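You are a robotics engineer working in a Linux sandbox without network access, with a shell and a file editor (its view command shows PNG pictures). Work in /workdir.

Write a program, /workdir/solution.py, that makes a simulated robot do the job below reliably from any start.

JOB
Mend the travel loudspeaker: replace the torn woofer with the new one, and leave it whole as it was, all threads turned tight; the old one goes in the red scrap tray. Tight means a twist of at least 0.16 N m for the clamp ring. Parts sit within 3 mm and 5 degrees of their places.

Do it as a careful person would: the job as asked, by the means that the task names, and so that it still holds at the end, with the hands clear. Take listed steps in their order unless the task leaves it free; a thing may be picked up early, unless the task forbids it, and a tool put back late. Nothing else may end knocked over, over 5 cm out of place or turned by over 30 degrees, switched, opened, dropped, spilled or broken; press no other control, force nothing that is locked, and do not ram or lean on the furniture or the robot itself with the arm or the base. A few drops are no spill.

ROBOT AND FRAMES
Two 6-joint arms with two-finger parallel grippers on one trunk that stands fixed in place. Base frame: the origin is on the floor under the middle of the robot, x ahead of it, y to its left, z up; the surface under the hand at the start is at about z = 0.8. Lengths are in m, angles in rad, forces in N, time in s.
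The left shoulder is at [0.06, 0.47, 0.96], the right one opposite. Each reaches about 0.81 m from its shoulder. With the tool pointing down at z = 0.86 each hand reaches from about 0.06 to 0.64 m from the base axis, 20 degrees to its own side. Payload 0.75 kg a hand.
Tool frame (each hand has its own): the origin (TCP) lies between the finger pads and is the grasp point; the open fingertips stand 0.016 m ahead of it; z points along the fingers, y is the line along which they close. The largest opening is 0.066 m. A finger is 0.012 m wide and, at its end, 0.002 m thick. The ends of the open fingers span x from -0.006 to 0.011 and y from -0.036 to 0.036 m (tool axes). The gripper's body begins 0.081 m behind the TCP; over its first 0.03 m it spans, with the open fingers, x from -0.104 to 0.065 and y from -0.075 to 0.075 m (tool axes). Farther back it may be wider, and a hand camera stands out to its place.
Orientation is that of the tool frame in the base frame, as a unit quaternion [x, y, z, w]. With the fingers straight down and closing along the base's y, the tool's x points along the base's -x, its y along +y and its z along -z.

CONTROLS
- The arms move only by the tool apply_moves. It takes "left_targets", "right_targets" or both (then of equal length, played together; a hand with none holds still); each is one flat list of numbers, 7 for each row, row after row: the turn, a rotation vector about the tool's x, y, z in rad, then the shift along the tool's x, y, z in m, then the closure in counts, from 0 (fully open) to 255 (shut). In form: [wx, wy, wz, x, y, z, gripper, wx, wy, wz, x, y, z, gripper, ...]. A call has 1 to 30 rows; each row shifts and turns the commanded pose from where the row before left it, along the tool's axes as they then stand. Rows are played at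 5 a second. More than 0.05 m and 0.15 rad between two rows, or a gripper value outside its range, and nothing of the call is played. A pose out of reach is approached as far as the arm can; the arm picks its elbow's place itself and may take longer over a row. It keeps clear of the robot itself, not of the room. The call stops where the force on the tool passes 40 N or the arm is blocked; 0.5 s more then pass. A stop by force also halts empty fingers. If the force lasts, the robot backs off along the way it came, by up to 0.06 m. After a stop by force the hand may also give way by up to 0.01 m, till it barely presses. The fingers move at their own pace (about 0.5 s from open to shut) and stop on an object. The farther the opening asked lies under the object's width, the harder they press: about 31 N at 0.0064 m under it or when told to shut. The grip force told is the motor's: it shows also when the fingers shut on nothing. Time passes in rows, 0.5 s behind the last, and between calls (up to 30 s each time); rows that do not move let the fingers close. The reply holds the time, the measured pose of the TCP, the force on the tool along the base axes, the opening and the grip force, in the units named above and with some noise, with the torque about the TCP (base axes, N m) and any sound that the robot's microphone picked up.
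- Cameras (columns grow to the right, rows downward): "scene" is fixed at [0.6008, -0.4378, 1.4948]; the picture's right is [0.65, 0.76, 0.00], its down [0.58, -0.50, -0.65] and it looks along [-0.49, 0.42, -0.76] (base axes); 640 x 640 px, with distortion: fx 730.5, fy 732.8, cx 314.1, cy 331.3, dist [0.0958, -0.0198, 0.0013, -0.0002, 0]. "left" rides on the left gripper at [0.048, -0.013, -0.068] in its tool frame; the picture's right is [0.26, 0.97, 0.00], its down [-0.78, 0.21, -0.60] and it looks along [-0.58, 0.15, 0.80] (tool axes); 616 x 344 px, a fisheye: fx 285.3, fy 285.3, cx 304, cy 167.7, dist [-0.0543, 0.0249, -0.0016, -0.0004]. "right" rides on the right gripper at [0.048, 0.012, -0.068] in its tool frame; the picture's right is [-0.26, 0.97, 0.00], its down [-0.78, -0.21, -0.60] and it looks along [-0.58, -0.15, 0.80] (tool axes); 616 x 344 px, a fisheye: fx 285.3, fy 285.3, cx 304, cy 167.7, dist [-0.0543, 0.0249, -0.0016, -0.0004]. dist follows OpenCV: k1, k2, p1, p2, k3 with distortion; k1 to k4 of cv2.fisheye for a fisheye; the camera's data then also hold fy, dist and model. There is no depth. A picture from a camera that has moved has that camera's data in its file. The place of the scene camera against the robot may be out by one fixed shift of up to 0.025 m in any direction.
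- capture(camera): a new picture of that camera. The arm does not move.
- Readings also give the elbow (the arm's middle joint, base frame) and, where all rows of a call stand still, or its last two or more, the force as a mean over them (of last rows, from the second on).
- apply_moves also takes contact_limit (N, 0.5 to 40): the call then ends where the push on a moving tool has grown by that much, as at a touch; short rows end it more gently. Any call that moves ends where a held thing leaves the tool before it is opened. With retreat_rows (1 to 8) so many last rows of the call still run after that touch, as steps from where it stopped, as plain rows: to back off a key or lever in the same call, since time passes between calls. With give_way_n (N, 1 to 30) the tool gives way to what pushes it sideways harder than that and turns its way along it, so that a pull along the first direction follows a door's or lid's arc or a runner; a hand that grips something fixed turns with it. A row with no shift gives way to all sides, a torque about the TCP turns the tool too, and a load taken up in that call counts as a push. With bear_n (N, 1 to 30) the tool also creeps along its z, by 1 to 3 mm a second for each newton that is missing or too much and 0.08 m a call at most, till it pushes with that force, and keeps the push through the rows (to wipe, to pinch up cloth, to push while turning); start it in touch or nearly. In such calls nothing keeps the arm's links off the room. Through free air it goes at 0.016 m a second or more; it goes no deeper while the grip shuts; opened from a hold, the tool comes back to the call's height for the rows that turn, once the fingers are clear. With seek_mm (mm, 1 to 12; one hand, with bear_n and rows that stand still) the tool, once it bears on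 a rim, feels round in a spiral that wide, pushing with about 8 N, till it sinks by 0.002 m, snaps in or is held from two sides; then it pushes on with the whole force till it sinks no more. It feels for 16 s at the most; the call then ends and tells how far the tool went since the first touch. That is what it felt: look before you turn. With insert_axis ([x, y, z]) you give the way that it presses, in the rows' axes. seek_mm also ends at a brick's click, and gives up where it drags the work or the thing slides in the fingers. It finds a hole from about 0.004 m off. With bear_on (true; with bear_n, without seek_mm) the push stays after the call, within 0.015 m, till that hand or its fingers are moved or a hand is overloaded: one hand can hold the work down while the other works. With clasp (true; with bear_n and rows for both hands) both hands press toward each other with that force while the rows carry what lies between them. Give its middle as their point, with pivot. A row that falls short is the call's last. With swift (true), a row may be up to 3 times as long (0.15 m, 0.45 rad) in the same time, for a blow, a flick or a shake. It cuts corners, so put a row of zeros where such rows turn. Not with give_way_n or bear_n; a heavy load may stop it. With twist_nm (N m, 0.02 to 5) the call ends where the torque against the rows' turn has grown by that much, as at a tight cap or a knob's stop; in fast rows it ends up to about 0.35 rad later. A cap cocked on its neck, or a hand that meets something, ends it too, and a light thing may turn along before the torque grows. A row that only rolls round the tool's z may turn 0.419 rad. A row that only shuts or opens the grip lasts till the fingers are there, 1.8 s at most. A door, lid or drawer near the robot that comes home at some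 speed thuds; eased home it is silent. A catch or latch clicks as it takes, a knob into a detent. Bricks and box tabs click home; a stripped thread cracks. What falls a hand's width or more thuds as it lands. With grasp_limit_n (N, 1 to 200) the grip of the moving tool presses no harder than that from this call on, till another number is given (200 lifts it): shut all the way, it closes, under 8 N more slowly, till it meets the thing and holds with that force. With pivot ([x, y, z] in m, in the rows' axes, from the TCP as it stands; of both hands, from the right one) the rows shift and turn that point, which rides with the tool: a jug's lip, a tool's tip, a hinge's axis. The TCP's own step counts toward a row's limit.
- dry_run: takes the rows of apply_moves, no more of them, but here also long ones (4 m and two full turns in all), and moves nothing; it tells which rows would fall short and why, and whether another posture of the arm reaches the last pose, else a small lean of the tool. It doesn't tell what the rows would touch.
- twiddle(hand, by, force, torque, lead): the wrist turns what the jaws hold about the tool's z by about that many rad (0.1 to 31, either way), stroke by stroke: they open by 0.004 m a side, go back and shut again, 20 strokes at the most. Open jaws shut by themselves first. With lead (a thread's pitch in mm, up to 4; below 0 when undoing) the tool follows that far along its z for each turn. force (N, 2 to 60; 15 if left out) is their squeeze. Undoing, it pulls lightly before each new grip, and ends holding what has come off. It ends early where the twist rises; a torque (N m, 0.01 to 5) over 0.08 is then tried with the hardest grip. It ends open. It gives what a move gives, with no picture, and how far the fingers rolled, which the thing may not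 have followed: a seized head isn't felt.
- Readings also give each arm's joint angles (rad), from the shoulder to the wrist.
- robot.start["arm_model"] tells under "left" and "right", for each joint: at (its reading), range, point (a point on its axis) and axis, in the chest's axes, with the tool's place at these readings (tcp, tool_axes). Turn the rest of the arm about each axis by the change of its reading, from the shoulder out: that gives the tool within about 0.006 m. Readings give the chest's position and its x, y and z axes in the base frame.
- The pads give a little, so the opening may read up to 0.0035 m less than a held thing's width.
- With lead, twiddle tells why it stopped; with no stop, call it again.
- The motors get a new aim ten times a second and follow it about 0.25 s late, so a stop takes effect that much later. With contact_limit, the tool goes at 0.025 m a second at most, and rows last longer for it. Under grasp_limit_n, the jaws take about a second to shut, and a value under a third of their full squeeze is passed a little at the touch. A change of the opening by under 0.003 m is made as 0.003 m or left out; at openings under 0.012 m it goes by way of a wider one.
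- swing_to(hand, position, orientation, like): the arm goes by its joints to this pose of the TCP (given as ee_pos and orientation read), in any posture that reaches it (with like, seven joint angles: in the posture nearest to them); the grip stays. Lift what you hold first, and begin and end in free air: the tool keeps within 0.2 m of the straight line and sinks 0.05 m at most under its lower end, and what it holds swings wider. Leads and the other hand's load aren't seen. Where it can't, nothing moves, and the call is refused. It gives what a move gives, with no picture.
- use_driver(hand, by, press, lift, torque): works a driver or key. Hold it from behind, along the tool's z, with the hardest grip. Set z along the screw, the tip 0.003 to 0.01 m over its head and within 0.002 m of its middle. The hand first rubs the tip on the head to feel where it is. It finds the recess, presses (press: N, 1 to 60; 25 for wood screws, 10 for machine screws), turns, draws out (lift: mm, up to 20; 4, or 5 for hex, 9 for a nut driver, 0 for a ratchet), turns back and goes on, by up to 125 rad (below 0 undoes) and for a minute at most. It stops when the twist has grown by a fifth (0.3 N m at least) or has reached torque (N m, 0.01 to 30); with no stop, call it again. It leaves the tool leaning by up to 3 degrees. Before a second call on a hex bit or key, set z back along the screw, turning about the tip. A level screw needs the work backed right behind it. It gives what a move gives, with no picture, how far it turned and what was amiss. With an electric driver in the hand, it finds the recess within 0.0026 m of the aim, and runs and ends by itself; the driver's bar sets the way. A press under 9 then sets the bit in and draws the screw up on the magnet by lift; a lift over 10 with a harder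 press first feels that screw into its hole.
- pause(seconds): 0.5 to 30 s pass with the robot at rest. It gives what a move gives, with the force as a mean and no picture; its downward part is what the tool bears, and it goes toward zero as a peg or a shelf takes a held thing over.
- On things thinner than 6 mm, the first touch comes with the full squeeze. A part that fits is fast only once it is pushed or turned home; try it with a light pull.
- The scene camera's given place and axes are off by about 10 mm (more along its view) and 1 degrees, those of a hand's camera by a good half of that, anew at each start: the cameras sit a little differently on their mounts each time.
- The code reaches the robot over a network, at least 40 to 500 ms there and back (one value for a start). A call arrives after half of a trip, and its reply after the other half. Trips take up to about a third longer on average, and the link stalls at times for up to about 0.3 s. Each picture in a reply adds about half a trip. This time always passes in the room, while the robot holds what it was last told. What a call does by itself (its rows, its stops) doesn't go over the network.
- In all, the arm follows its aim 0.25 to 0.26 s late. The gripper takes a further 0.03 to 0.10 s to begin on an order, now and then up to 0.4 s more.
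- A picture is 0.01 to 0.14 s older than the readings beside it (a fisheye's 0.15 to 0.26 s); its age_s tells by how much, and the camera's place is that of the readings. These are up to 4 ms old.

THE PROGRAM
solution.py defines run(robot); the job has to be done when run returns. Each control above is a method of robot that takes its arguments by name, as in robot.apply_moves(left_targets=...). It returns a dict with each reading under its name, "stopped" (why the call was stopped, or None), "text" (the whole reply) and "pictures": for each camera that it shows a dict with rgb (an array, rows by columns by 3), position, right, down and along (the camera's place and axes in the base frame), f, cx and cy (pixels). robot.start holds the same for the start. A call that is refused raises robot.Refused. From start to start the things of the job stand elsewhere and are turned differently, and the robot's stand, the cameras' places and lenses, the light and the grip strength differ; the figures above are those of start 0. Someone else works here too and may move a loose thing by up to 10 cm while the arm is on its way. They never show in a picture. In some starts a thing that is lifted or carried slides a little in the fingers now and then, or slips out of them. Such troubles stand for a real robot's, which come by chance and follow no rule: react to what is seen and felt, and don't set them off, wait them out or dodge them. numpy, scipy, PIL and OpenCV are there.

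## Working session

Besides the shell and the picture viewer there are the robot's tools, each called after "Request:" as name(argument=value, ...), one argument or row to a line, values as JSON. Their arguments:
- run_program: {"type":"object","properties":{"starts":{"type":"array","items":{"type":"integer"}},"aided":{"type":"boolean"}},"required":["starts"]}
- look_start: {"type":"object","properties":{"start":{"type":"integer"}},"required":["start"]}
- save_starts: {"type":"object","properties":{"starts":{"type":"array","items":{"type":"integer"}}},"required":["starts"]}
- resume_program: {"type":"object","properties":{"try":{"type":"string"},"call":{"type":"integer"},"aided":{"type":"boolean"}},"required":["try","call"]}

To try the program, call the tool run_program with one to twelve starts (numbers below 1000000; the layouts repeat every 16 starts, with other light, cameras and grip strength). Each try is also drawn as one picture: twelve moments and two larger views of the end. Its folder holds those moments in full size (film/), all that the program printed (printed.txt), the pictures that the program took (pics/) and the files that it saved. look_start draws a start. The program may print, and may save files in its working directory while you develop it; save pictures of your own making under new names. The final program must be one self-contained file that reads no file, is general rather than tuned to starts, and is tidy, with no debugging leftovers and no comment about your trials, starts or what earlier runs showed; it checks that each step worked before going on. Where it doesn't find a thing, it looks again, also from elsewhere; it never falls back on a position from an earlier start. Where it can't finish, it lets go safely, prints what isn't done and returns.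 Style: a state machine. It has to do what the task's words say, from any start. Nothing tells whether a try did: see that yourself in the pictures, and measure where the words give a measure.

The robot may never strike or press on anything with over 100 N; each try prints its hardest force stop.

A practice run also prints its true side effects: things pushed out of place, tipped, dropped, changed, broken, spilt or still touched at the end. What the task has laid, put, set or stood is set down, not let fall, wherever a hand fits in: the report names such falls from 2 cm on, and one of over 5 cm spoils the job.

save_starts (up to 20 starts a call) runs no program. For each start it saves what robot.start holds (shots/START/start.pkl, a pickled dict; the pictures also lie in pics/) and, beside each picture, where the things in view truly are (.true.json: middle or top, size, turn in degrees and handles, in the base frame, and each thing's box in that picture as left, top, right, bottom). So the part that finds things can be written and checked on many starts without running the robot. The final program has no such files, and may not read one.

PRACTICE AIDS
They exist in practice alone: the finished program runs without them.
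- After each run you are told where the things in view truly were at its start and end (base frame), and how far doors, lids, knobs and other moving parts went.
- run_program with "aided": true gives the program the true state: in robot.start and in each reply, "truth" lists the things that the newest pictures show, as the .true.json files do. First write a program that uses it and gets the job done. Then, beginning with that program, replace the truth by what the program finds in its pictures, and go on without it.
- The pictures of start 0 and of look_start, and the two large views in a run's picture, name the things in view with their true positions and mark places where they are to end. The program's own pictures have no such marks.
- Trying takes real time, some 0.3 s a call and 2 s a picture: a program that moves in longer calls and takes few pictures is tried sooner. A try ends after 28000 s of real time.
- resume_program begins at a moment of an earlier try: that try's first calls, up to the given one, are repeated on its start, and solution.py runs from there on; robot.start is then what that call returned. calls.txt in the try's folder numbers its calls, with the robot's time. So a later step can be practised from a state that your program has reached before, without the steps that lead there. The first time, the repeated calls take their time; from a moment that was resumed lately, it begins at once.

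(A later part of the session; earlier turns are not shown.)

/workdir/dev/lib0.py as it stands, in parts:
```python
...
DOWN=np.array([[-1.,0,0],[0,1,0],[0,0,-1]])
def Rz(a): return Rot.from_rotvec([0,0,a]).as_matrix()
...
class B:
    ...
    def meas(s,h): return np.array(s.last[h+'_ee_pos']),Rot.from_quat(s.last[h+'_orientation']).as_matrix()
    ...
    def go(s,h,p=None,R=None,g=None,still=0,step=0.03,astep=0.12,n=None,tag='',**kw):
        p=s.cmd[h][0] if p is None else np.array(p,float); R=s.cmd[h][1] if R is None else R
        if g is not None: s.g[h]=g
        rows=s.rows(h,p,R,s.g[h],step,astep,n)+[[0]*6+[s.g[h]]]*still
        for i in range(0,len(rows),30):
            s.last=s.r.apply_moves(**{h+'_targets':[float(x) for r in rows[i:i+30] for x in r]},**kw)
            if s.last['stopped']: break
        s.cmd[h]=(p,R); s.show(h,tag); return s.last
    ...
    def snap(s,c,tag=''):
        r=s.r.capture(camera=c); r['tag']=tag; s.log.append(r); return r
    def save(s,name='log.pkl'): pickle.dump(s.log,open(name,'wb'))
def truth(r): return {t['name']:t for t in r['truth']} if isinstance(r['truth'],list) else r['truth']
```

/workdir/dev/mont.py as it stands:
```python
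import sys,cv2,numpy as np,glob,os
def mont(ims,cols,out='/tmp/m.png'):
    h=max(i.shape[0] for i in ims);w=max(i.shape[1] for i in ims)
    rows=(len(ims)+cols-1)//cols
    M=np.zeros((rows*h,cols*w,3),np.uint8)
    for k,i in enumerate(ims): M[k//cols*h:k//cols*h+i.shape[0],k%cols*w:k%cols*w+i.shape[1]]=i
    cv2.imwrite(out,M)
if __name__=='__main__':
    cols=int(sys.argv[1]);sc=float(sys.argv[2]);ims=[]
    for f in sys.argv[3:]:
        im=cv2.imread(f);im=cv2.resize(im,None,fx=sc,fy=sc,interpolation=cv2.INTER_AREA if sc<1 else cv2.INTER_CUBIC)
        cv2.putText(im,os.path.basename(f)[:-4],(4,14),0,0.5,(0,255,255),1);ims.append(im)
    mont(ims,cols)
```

View /tmp/m.png

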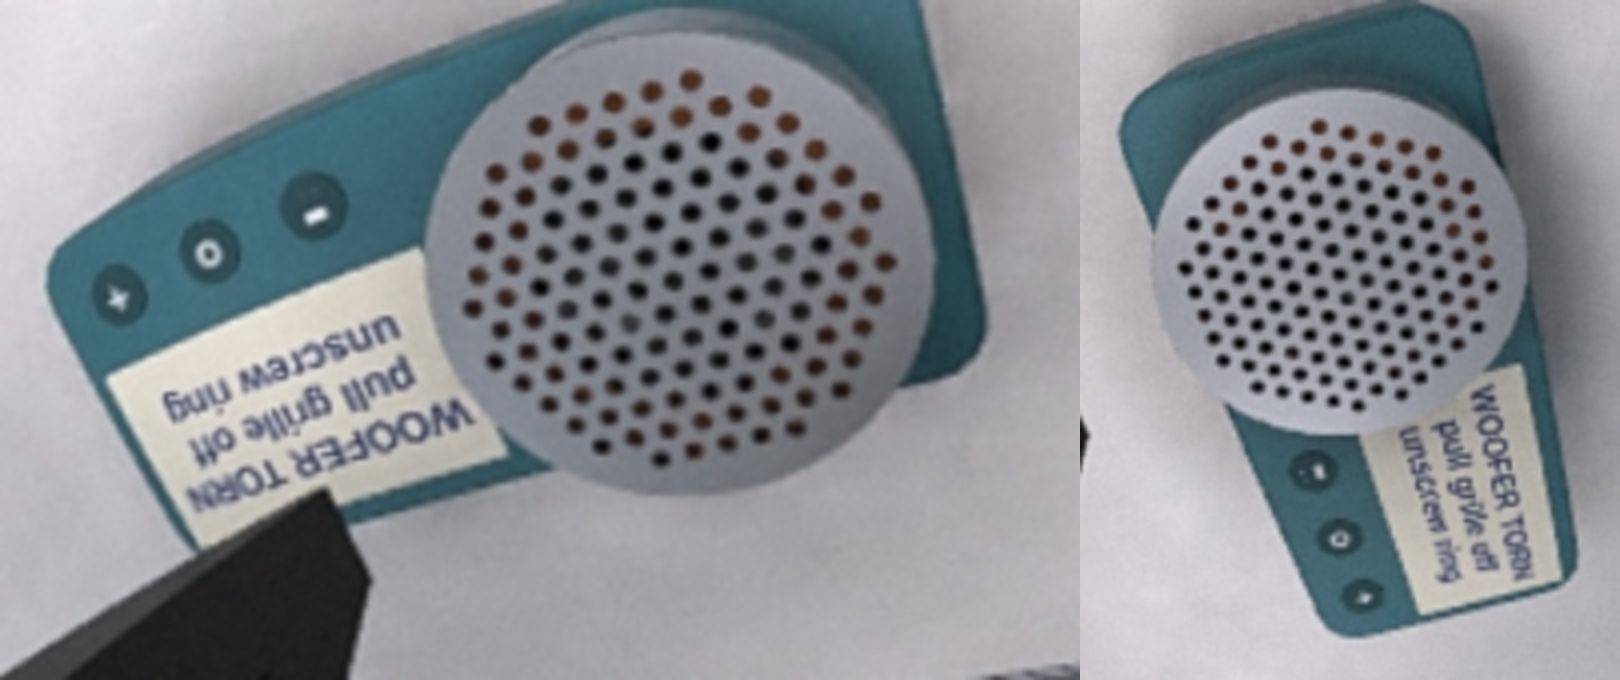

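```bash
cd /workdir; cat > dev/cam.py <<'E'
import numpy as np,cv2,json,pickle
from scipy.spatial.transform import Rotation as Rot
from scipy.optimize import least_squares
np.set_printoptions(precision=4,suppress=True,linewidth=200)
def rv(v): return Rot.from_rotvec(v).as_matrix()
def lg(R): return Rot.from_matrix(R).as_rotvec()
def proj(p,X):
    X=np.asarray(X,float); k=p['dist']
    if p['model']=='fisheye':
        r=np.hypot(X[...,0],X[...,1])+1e-12; t=np.arctan2(r,X[...,2]); t2=t*t
        s=t*(1+t2*(k[0]+t2*(k[1]+t2*(k[2]+t2*k[3]))))/r; x=X[...,0]*s;y=X[...,1]*s
    else:
        a=X[...,0]/X[...,2];b=X[...,1]/X[...,2];r2=a*a+b*b;s=1+r2*(k[0]+r2*(k[1]+r2*k[4]))
        x=a*s+2*k[2]*a*b+k[3]*(r2+2*a*a);y=b*s+k[2]*(r2+2*b*b)+2*k[3]*a*b
    return np.stack([p['f']*x+p['cx'],p['fy']*y+p['cy']],-1)
def rays(p,uv):
    uv=np.asarray(uv,float); x=(uv[...,0]-p['cx'])/p['f'];y=(uv[...,1]-p['cy'])/p['fy'];k=p['dist']
    td=np.hypot(x,y)+1e-12;t=td.copy()
    for _ in range(10):
        t2=t*t;t=td/(1+t2*(k[0]+t2*(k[1]+t2*(k[2]+t2*k[3]))))
    return np.stack([x/td*np.sin(t),y/td*np.sin(t),np.cos(t)],-1)
def camR(p):
    u,_,v=np.linalg.svd(np.array([p['right'],p['down'],p['along']]).T); return u@v
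def load(f):
    p=json.load(open(f[:-4]+'.json'));p['rgb']=cv2.imread(f)[...,::-1].copy();p['position']=np.array(p['position']);return p
def holes(p,c,rad):
    g=p['rgb'][...,2].astype(np.float32)
    bh=cv2.morphologyEx(g,cv2.MORPH_CLOSE,cv2.getStructuringElement(cv2.MORPH_ELLIPSE,(11,11)));d=(bh-g)/(bh+5)
    n,lab,st,ce=cv2.connectedComponentsWithStats((d>0.35).astype(np.uint8),connectivity=4)
    out=[]
    for i in range(1,n):
        if 4<st[i,4]<120 and np.hypot(*(ce[i]-c))<rad:
            m=cv2.dilate((lab==i).astype(np.uint8),np.ones((3,3)))*np.clip(d-0.15,0,1);M=cv2.moments(m.astype(np.float32));out.append([M['m10']/M['m00'],M['m01']/M['m00']])
    return np.array(out)
E
cat > /tmp/a.py <<'E'
import sys;sys.path.insert(0,'dev')
from cam import *
C={'052':(279,65),'055':(292,62),'057':(305,67),'060':(311,76),'062':(305,67),'065':(292,62),'067':(279,65),'070':(277,78),'072':(287,87)}
res=[]
for k,c in C.items():
    p=load(f'runs/002_start0/pics/{k}_right.png');uv=holes(p,np.array(c),56);R=camR(p)
    r=rays(p,uv)@R.T;X=p['position']+r*((0.863-p['position'][2])/r[:,2])[:,None]
    c0=X[np.argmin(np.linalg.norm(X-X.mean(0),axis=1))];z=(X[:,0]-c0[0])+1j*(X[:,1]-c0[1])
    d=z[:,None]-z[None];m=(abs(d)>0.001)&(abs(d)<0.0053);a=np.angle((d[m]**6).sum())/6;pitch=abs(d[m]).mean()
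    L=np.array([(i+j*np.exp(1j*np.pi/3)) for i in range(-9,10) for j in range(-9,10)])*np.exp(1j*a)
    idx=abs(z[:,None]/pitch-L).argmin(1);ok=(abs(z/pitch-L[idx])<0.45)&(abs(L[idx])<5.8)
    P=np.c_[L[idx].real,L[idx].imag,0*idx][ok]*0.0042
    f=lambda x:(proj(p,(P-x[3:])@(rv(x[:3])@R))-uv[ok]).ravel()
    s=least_squares(f,np.r_[0,0,0,p['position']-c0],loss='soft_l1',f_scale=0.2)
    print(k,len(uv),ok.sum(),c0,round(pitch*1e3,2),'yaw',round(np.degrees(a),1),'rot',np.degrees(s.x[:3]).round(2),'dpos',(s.x[3:]+[0.362,-0.203,0.863]-p['position'])*1e3,np.std(s.fun).round(2))
E
python3 /tmp/a.py
```

```text
052 121 121 [ 0.3481 -0.2114  0.863 ] 4.19 yaw -29.9 rot [-0.98 -4.23  0.23] dpos [ 5.2832 10.0004 -4.4196] 0.05
055 121 121 [ 0.3529 -0.2165  0.863 ] 4.2 yaw 29.6 rot [-0.93 -4.13 -0.3 ] dpos [ 0.6943 15.7874 -3.734 ] 0.06
057 121 121 [ 0.3595 -0.2169  0.863 ] 4.25 yaw 29.3 rot [-1.32 -4.15 -0.6 ] dpos [-6.542  17.2783 -1.7401] 0.05
060 121 121 [ 0.3647 -0.2127  0.863 ] 4.28 yaw 29.4 rot [-1.24 -4.58 -0.51] dpos [-12.9796  12.4748   0.7877] 0.05
062 119 119 [ 0.3595 -0.2172  0.863 ] 4.23 yaw 29.2 rot [-1.3  -4.28 -0.63] dpos [-6.852  17.3568 -1.4158] 0.06
065 121 121 [ 0.353  -0.2166  0.863 ] 4.2 yaw 29.5 rot [-0.89 -4.11 -0.31] dpos [ 0.6777 15.7491 -3.8472] 0.06
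067 121 121 [ 0.3484 -0.2114  0.863 ] 4.19 yaw -29.9 rot [-1.02 -4.17  0.22] dpos [ 5.1536 10.1468 -4.4701] 0.06
070 121 121 [ 0.349  -0.2046  0.863 ] 4.21 yaw -29.4 rot [-1.05 -4.34  0.74] dpos [ 3.4922  3.0979 -3.2874] 0.05
072 121 121 [ 0.3544 -0.2     0.863 ] 4.25 yaw -29.2 rot [-1.18 -4.4   0.9 ] dpos [-2.6129 -0.6695 -0.9273] 0.05
```

```bash
cd /workdir
cat >> dev/lib0.py <<'E'
def settle(b,h,p,R,tol=0.001,n=6,tag='settle',**kw):
    p=np.array(p)
    for i in range(n):
        m,Rm=b.meas(h); e=p-m; w=lg(R@Rm.T)
        if np.abs(e).max()<tol and np.linalg.norm(w)<0.01: break
        b.go(h,b.cmd[h][0]+e,rv(w)@b.cmd[h][1],tag=tag,**kw)
def tr(r,names=('travel loudspeaker','round grille','clamp ring','torn woofer','new woofer')):
    T=truth(r); print('   ',' | '.join(f"{n.split()[0]} {T[n]['centre']} y{T[n]['yaw']} t{T[n]['tilt']}" for n in names if n in T))
def extra(r):
    print('   ',{k:v for k,v in r.items() if not k.startswith(('left','right','chest','text','truth','pictures')) and k!='t'})
E
cat > dev/e2.py <<'E'
def run(robot):
    b=B(robot); h='right'
    E=rv(np.radians([-1.1,-4.3,0])); off=np.array([0.0006,0.007,-0.0013])
    c=np.array([0.362,-0.203,0])-off; R=E.T@Rz(np.radians(-85))@DOWN
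    b.go(h,c+[0,0,0.92],R); settle(b,h,c+[0,0,0.895],R,n=3); b.snap(h)
    settle(b,h,c+[0,0,0.864],R,n=3); b.snap(h)
    b.go(h,g=255,still=2,tag='shut'); tr(b.snap(h))
    for i in range(12):
        r=b.go(h,b.cmd[h][0]+[0,0,0.006],tag='up'); extra(r); r=b.snap(h); tr(r)
        if truth(r)['round grille']['centre'][2]>0.875: break
    b.snap('scene')
    b.save()
E
cat dev/lib0.py dev/e2.py > solution.py
```

```text
(no output)
```

Request:
run_program(
  starts=[0],
  aided=true,
)

```text
start 0: the program ran to its end; ended at 20 s after 27 calls; force stops 0; side effects: ts grille is still touched; picture: runs/003_start0/film.png
truly, at the start (base frame, m): travel loudspeaker middle [0.365, -0.234, 0.824], turned -85.0 degrees; new woofer middle [0.265, -0.139, 0.812], turned -158.0 degrees; clamp ring middle [0.362, -0.203, 0.851], turned -85.0 degrees; round grille middle [0.362, -0.203, 0.852], turned -85.0 degrees; torn woofer middle [0.362, -0.203, 0.843], turned -85.0 degrees; red scrap tray top [0.319, 0.005, 0.804], turned -20.0 degrees; scrap tray middle [0.319, 0.005, 0.812], turned -20.0 degrees; index card middle [0.54, 0.115, 0.801], turned 0.0 degrees; screw tray middle [0.55, -0.455, 0.804], turned -90.0 degrees; fault note middle [0.61, -0.03, 0.802], turned -82.0 degrees; rubber stamp middle [0.645, 0.085, 0.833], turned -90.0 degrees; bottom cover middle [0.601, -0.15, 0.802], turned -88.0 degrees
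truly, at the end (base frame, m): travel loudspeaker middle [0.355, -0.234, 0.844], turned -88.0 degrees; new woofer middle [0.265, -0.139, 0.812], turned -158.0 degrees; clamp ring middle [0.356, -0.209, 0.877], turned -88.0 degrees; round grille middle [0.356, -0.209, 0.878], turned -89.0 degrees; torn woofer middle [0.355, -0.207, 0.869], turned -88.0 degrees; red scrap tray top [0.319, 0.005, 0.804], turned -20.0 degrees; scrap tray middle [0.319, 0.005, 0.812], turned -20.0 degrees; bottom cover middle [0.601, -0.15, 0.802], turned -88.0 degrees; fault note middle [0.61, -0.03, 0.802], turned -82.0 degrees; screw tray middle [0.55, -0.455, 0.804], turned -90.0 degrees; index card middle [0.54, 0.115, 0.801], turned 0.0 degrees; right-channel speaker middle [0.652, -0.442, 0.805], turned -90.0 degrees; rubber stamp middle [0.645, 0.085, 0.833], turned -90.0 degrees
7.1] r[-0.7  0.8  0.5] F[-0.9, 0.1, -3.8] T[0.15, -0.15, 0.09] w0.0565 31.2 
    {'stopped': None}
    travel [0.36, -0.237, 0.824] y-84.0 t1 | round [0.357, -0.206, 0.853] y-85.0 t1 | clamp [0.357, -0.206, 0.852] y-84.0 t1 | torn [0.357, -0.206, 0.844] y-85.0 t1 | new [0.265, -0.139, 0.812] y-158.0 t0
up       t13.3 r p[ 0.3565 -0.2136  0.8659] e[ -3.5  -2.2 -12.6] r[-1.   1.1  0.1] F[-0.7, -0.6, -5.2] T[0.15, -0.1, 0.05] w0.0565 31.3 
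    {'stopped': None}
    travel [0.358, -0.239, 0.825] y-85.0 t1 | round [0.356, -0.208, 0.853] y-85.0 t2 | clamp [0.356, -0.208, 0.852] y-85.0 t1 | torn [0.356, -0.208, 0.845] y-85.0 t1 | new [0.265, -0.139, 0.812] y-158.0 t0
up       t14.4 r p[ 0.3555 -0.2146  0.8678] e[ -4.5  -3.2 -16.7] r[-1.5  1.8  0.2] F[1.3, -0.8, -7.6] T[0.17, -0.1, 0.02] w0.0565 30.8 
    {'stopped': None}
    travel [0.356, -0.239, 0.826] y-85.0 t3 | round [0.355, -0.209, 0.856] y-86.0 t2 | clamp [0.355, -0.209, 0.854] y-85.0 t3 | torn [0.355, -0.209, 0.847] y-85.0 t3 | new [0.265, -0.139, 0.812] y-158.0 t0
up       t15.6 r p[ 0.3558 -0.2151  0.8726] e[ -4.2  -3.7 -17.9] r[-1.6  1.8  0.1] F[0.4, -1.0, -6.6] T[0.14, -0.1, -0.01] w0.0565 30.6 
    {'stopped': None}
    travel [0.356, -0.238, 0.829] y-86.0 t5 | round [0.355, -0.21, 0.86] y-86.0 t5 | clamp [0.355, -0.209, 0.859] y-86.0 t5 | torn [0.354, -0.209, 0.851] y-86.0 t5 | new [0.265, -0.139, 0.812] y-158.0 t0
up       t16.8 r p[ 0.3556 -0.2151  0.8793] e[ -4.4  -3.7 -17.2] r[-1.6  1.8  0.1] F[0.5, -0.1, -7.0] T[0.11, -0.05, -0.01] w0.0565 30.1 
    {'stopped': None}
    travel [0.355, -0.236, 0.834] y-87.0 t9 | round [0.355, -0.209, 0.867] y-88.0 t9 | clamp [0.355, -0.209, 0.866] y-87.0 t9 | torn [0.355, -0.208, 0.858] y-87.0 t9 | new [0.265, -0.139, 0.812] y-158.0 t0
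up       t18.0 r p[ 0.356  -0.2146  0.8844] e[ -4.   -3.2 -18.1] r[-1.6  2.   0.1] F[-0.2, 1.2, -7.2] T[0.19, -0.05, 0.02] w0.0562 29.3 
    {'stopped': None}
    travel [0.355, -0.234, 0.838] y-88.0 t12 | round [0.355, -0.209, 0.872] y-89.0 t12 | clamp [0.355, -0.209, 0.87] y-88.0 t12 | torn [0.355, -0.208, 0.863] y-88.0 t12 | new [0.265, -0.139, 0.812] y-158.0 t0
up       t19.1 r p[ 0.3561 -0.2145  0.8907] e[ -3.9  -3.1 -17.8] r[-1.6  2.   0.1] F[0.1, -0.9, -6.6] T[0.15, -0.09, -0.05] w0.0562 29.6 
    {'stopped': None}
    travel [0.355, -0.234, 0.844] y-88.0 t12 | round [0.356, -0.209, 0.878] y-89.0 t12 | clamp [0.356, -0.209, 0.876] y-88.0 t12 | torn [0.355, -0.207, 0.869] y-88.0 t12 | new [0.265, -0.139, 0.812] y-158.0 t0
```

```bash
cd /workdir; grep -v stopped runs/003_start0/printed.txt | cut -c1-150 | head -22; ls runs/003_start0/pics/*.png | xargs -n1 basename | tr '\n' ' '; python3 dev/mont.py 2 1 $(ls runs/003_start0/pics/*right.png | sed -n '2p;3p;4p;$p')
```

```text
         t3.2 r p[ 0.3604 -0.2125  0.922 ] e[-1.  -2.5  0.7] r[-0.4 -0.1  0.2] F[-2.5, -1.5, -0.6] T[-0.1, 0.04, 0.05] w0.0659 0.0 
settle   t4.1 r p[ 0.3642 -0.2066  0.9003] e[1.8 0.9 4.7] r[ 0.  -0.4  0.1] F[-0.6, -0.1, 0.5] T[-0.08, 0.03, 0.02] w0.0659 0.0 
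settle   t5.0 r p[ 0.3612 -0.2096  0.8949] e[1.6 1.3 3.3] r[ 0.1 -0.3  0.1] F[0.3, 0.6, 1.3] T[-0.09, 0.09, -0.01] w0.0659 0.0 
settle   t5.9 r p[ 0.3607 -0.2099  0.894 ] e[0.9 1.4 1. ] r[ 0.1 -0.2  0.1] F[-0.3, 0.3, 0.4] T[0.06, 0.0, -0.02] w0.0659 0.0 
settle   t7.1 r p[ 0.3619 -0.21    0.8691] e[1.4 1.4 4.8] r[ 0.2 -0.3  0.1] F[0.1, 0.9, 1.5] T[-0.08, 0.07, 0.02] w0.0659 0.0 
settle   t8.0 r p[ 0.3623 -0.2093  0.865 ] e[2.3 2.1 4.5] r[ 0.3 -0.4  0.2] F[0.9, 0.3, 1.3] T[-0.1, 0.08, 0.03] w0.0659 0.1 
shut     t9.7 r p[ 0.3624 -0.2094  0.8648] e[2.4 2.  4.3] r[ 0.4 -0.5  0.2] F[-1.9, -1.3, 3.6] T[0.08, 0.1, 0.03] w0.0565 30.9 
    travel [0.364, -0.234, 0.824] y-85.0 t0 | round [0.361, -0.203, 0.853] y-85.0 t0 | clamp [0.361, -0.203, 0.851] y-85.0 t0 | torn [0.362, -0.203, 0
up       t10.9 r p[ 0.3607 -0.2106  0.8651] e[ 0.7  0.8 -1.4] r[ 0.1 -0.   0.3] F[0.1, 1.1, -2.4] T[0.13, -0.28, 0.06] w0.0565 30.9 
    travel [0.362, -0.235, 0.824] y-85.0 t0 | round [0.36, -0.204, 0.853] y-85.0 t0 | clamp [0.36, -0.204, 0.851] y-85.0 t0 | torn [0.36, -0.204, 0.84
up       t12.1 r p[ 0.3578 -0.2126  0.8654] e[-2.2 -1.2 -7.1] r[-0.7  0.8  0.5] F[-0.9, 0.1, -3.8] T[0.15, -0.15, 0.09] w0.0565 31.2 
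    travel [0.36, -0.237, 0.824] y-84.0 t1 | round [0.357, -0.206, 0.853] y-85.0 t1 | clamp [0.357, -0.206, 0.852] y-84.0 t1 | torn [0.357, -0.206, 0.
up       t13.3 r p[ 0.3565 -0.2136  0.8659] e[ -3.5  -2.2 -12.6] r[-1.   1.1  0.1] F[-0.7, -0.6, -5.2] T[0.15, -0.1, 0.05] w0.0565 31.3 
    travel [0.358, -0.239, 0.825] y-85.0 t1 | round [0.356, -0.208, 0.853] y-85.0 t2 | clamp [0.356, -0.208, 0.852] y-85.0 t1 | torn [0.356, -0.208, 0
up       t14.4 r p[ 0.3555 -0.2146  0.8678] e[ -4.5  -3.2 -16.7] r[-1.5  1.8  0.2] F[1.3, -0.8, -7.6] T[0.17, -0.1, 0.02] w0.0565 30.8 
    travel [0.356, -0.239, 0.826] y-85.0 t3 | round [0.355, -0.209, 0.856] y-86.0 t2 | clamp [0.355, -0.209, 0.854] y-85.0 t3 | torn [0.355, -0.209, 0
up       t15.6 r p[ 0.3558 -0.2151  0.8726] e[ -4.2  -3.7 -17.9] r[-1.6  1.8  0.1] F[0.4, -1.0, -6.6] T[0.14, -0.1, -0.01] w0.0565 30.6 
    travel [0.356, -0.238, 0.829] y-86.0 t5 | round [0.355, -0.21, 0.86] y-86.0 t5 | clamp [0.355, -0.209, 0.859] y-86.0 t5 | torn [0.354, -0.209, 0.8
up       t16.8 r p[ 0.3556 -0.2151  0.8793] e[ -4.4  -3.7 -17.2] r[-1.6  1.8  0.1] F[0.5, -0.1, -7.0] T[0.11, -0.05, -0.01] w0.0565 30.1 
    travel [0.355, -0.236, 0.834] y-87.0 t9 | round [0.355, -0.209, 0.867] y-88.0 t9 | clamp [0.355, -0.209, 0.866] y-87.0 t9 | torn [0.355, -0.208, 0
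up       t18.0 r p[ 0.356  -0.2146  0.8844] e[ -4.   -3.2 -18.1] r[-1.6  2.   0.1] F[-0.2, 1.2, -7.2] T[0.19, -0.05, 0.02] w0.0562 29.3 
    travel [0.355, -0.234, 0.838] y-88.0 t12 | round [0.355, -0.209, 0.872] y-89.0 t12 | clamp [0.355, -0.209, 0.87] y-88.0 t12 | torn [0.355, -0.208,
000_left.png 000_right.png 000_scene.png 006_right.png 009_right.png 011_right.png 014_right.png 016_right.png 018_right.png 020_right.png 022_right.png 025_right.png 027_right.png 029_right.png 030_scene.png 
```

View /tmp/m.png

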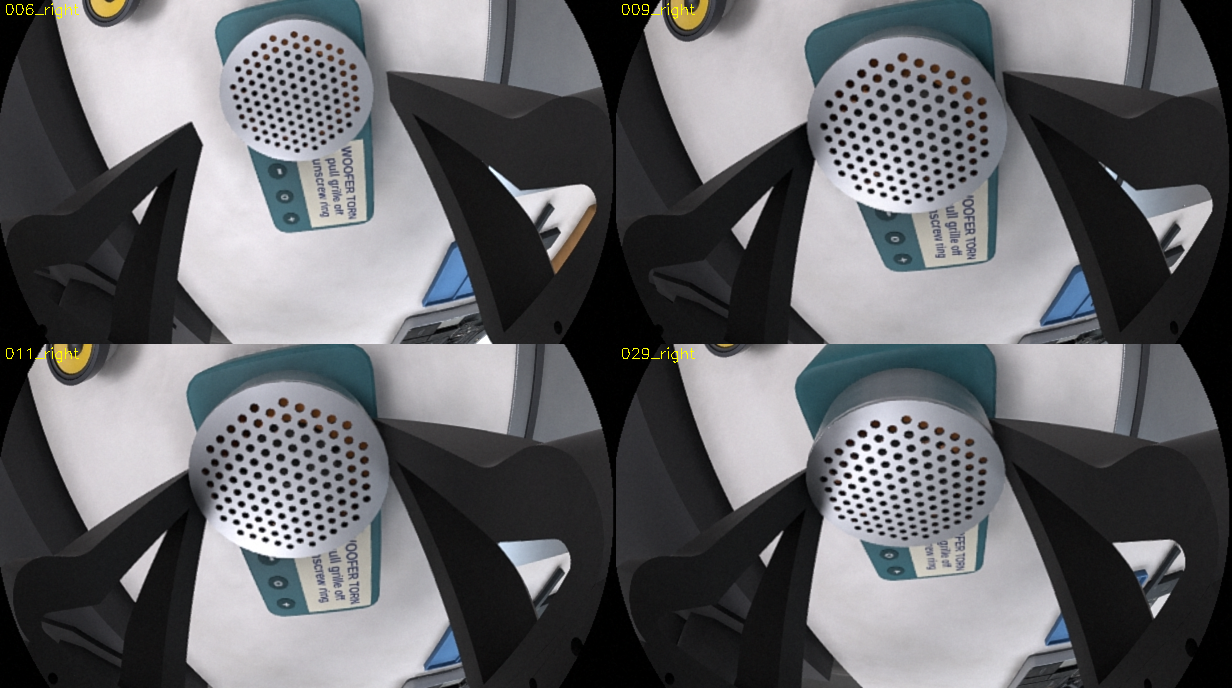

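```bash
cd /workdir
cat > dev/e3.py <<'E'
def run(robot):
    b=B(robot); h='right'; b.show=lambda *a:None
    def snap(tag):
        r=b.snap(h,tag); r['state']={k:v for k,v in b.last.items() if k!='pictures'}
    c=np.array([0.362,-0.203,0])
    for a in [90,30,-30,-85,-130]:
        b.go(h,c+[0,0,0.92],Rz(np.radians(a))@DOWN,still=1); snap(f'roll')
    for a,t,d in [(-85,35,0.06),(-20,35,0.07),(60,35,0.07),(-85,60,0.07),(100,55,0.07),(-60,-20,0.06)]:
        R=Rz(np.radians(a))@DOWN@rv([0,np.radians(t),0])
        v=R@[-0.45,-0.1,0.88]
        b.go(h,np.array([0.365,-0.234,0.88])-v*d,R,still=1); snap('view')
    R=Rz(np.radians(-90))@DOWN@rv([0,np.radians(38),0])
    b.go(h,[0.35,-0.42,0.95],R); b.go(h,[0.35,-0.42,0.87],R)
    for g in [0,50,100,150,200,255]:
        b.go(h,g=g,still=1); snap('finger')
    b.save()
E
cat dev/lib0.py dev/e3.py > solution.py
```

```text
(no output)
```

Request:
run_program(
  starts=[0,16,32],
  aided=true,
)

```text
start 0: the program ran to its end; ended at 46 s after 36 calls; force stops 0; side effects: none; picture: runs/004_start0/film.png
truly, at the start (base frame, m): travel loudspeaker middle [0.365, -0.234, 0.824], turned -85.0 degrees; new woofer middle [0.265, -0.139, 0.812], turned -158.0 degrees; clamp ring middle [0.362, -0.203, 0.851], turned -85.0 degrees; round grille middle [0.362, -0.203, 0.852], turned -85.0 degrees; torn woofer middle [0.362, -0.203, 0.843], turned -85.0 degrees; red scrap tray top [0.319, 0.005, 0.804], turned -20.0 degrees; scrap tray middle [0.319, 0.005, 0.812], turned -20.0 degrees; index card middle [0.54, 0.115, 0.801], turned 0.0 degrees; screw tray middle [0.55, -0.455, 0.804], turned -90.0 degrees; fault note middle [0.61, -0.03, 0.802], turned -82.0 degrees; rubber stamp middle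 [0.645, 0.085, 0.833], turned -90.0 degrees; bottom cover middle [0.601, -0.15, 0.802], turned -88.0 degrees
truly, at the end (base frame, m): travel loudspeaker middle [0.365, -0.234, 0.824], turned -85.0 degrees; new woofer middle [0.265, -0.139, 0.812], turned -158.0 degrees; clamp ring middle [0.362, -0.203, 0.851], turned -85.0 degrees; round grille middle [0.362, -0.203, 0.852], turned -85.0 degrees; torn woofer middle [0.362, -0.203, 0.843], turned -85.0 degrees; red scrap tray top [0.319, 0.005, 0.804], turned -20.0 degrees; scrap tray middle [0.319, 0.005, 0.812], turned -20.0 degrees; bottom cover middle [0.601, -0.15, 0.802], turned -88.0 degrees; screw tray middle [0.55, -0.455, 0.804], turned -90.0 degrees; fault note middle [0.61, -0.03, 0.802], turned -82.0 degrees; right-channel speaker middle [0.652, -0.442, 0.805], turned -90.0 degrees; index card middle [0.54, 0.115, 0.801], turned 0.0 degrees; rubber stamp middle [0.645, 0.085, 0.833], turned -90.0 degrees

start 16: the program ran to its end; ended at 51 s after 36 calls; force stops 0; side effects: none; picture: runs/004_start16/film.png
truly, at the start (base frame, m): travel loudspeaker middle [0.365, -0.234, 0.824], turned -85.0 degrees; new woofer middle [0.265, -0.139, 0.812], turned -158.0 degrees; clamp ring middle [0.362, -0.203, 0.851], turned -85.0 degrees; round grille middle [0.362, -0.203, 0.852], turned -85.0 degrees; torn woofer middle [0.362, -0.203, 0.843], turned -85.0 degrees; red scrap tray top [0.319, 0.005, 0.804], turned -20.0 degrees; screw tray middle [0.55, -0.455, 0.804], turned -90.0 degrees; battery link middle [0.574, -0.489, 0.804], turned -82.0 degrees; index card middle [0.54, 0.115, 0.801], turned 0.0 degrees
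truly, at the end (base frame, m): travel loudspeaker middle [0.365, -0.234, 0.824], turned -85.0 degrees; new woofer middle [0.265, -0.139, 0.812], turned -158.0 degrees; clamp ring middle [0.362, -0.203, 0.851], turned -85.0 degrees; round grille middle [0.362, -0.203, 0.852], turned -85.0 degrees; torn woofer middle [0.362, -0.203, 0.843], turned -85.0 degrees; red scrap tray top [0.319, 0.005, 0.804], turned -20.0 degrees; scrap tray middle [0.319, 0.005, 0.812], turned -20.0 degrees; bottom cover middle [0.601, -0.15, 0.802], turned -88.0 degrees; board screw middle [0.564, -0.409, 0.805], turned -90.0 degrees; board screw middle [0.58, -0.413, 0.805], turned -10.0 degrees; screw tray middle [0.55, -0.455, 0.804], turned -90.0 degrees; fault note middle [0.61, -0.03, 0.802], turned -82.0 degrees; battery link middle [0.574, -0.489, 0.804], turned -82.0 degrees; right-channel speaker middle [0.652, -0.442, 0.805], turned -90.0 degrees; index card middle [0.54, 0.115, 0.801], turned 0.0 degrees; rubber stamp middle [0.645, 0.085, 0.833], turned -90.0 degrees

start 32: the program ran to its end; ended at 45 s after 36 calls; force stops 0; side effects: none; picture: runs/004_start32/film.png
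truly, at the start (base frame, m): travel loudspeaker middle [0.365, -0.234, 0.824], turned -85.0 degrees; new woofer middle [0.265, -0.139, 0.812], turned -158.0 degrees; clamp ring middle [0.362, -0.203, 0.851], turned -85.0 degrees; round grille middle [0.362, -0.203, 0.852], turned -85.0 degrees; torn woofer middle [0.362, -0.203, 0.843], turned -85.0 degrees; red scrap tray top [0.319, 0.005, 0.804], turned -20.0 degrees; scrap tray middle [0.319, 0.005, 0.812], turned -20.0 degrees; index card middle [0.54, 0.115, 0.801], turned 0.0 degrees; fault note middle [0.61, -0.03, 0.802], turned -82.0 degrees; rubber stamp middle [0.645, 0.085, 0.833], turned -90.0 degrees; bottom cover middle [0.601, -0.15, 0.802], turned -88.0 degrees; screw tray middle [0.55, -0.455, 0.804], turned -90.0 degrees; battery link middle [0.574, -0.489, 0.804], turned -82.0 degrees
truly, at the end (base frame, m): travel loudspeaker middle [0.365, -0.234, 0.824], turned -85.0 degrees; new woofer middle [0.265, -0.139, 0.812], turned -158.0 degrees; clamp ring middle [0.362, -0.203, 0.851], turned -85.0 degrees; round grille middle [0.362, -0.203, 0.852], turned -85.0 degrees; torn woofer middle [0.362, -0.203, 0.843], turned -85.0 degrees; red scrap tray top [0.319, 0.005, 0.804], turned -20.0 degrees; scrap tray middle [0.319, 0.005, 0.812], turned -20.0 degrees; bottom cover middle [0.601, -0.15, 0.802], turned -88.0 degrees; screw tray middle [0.55, -0.455, 0.804], turned -90.0 degrees; fault note middle [0.61, -0.03, 0.802], turned -82.0 degrees; index card middle [0.54, 0.115, 0.801], turned 0.0 degrees; right-channel speaker middle [0.652, -0.442, 0.805], turned -90.0 degrees; rubber stamp middle [0.645, 0.085, 0.833], turned -90.0 degrees
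```

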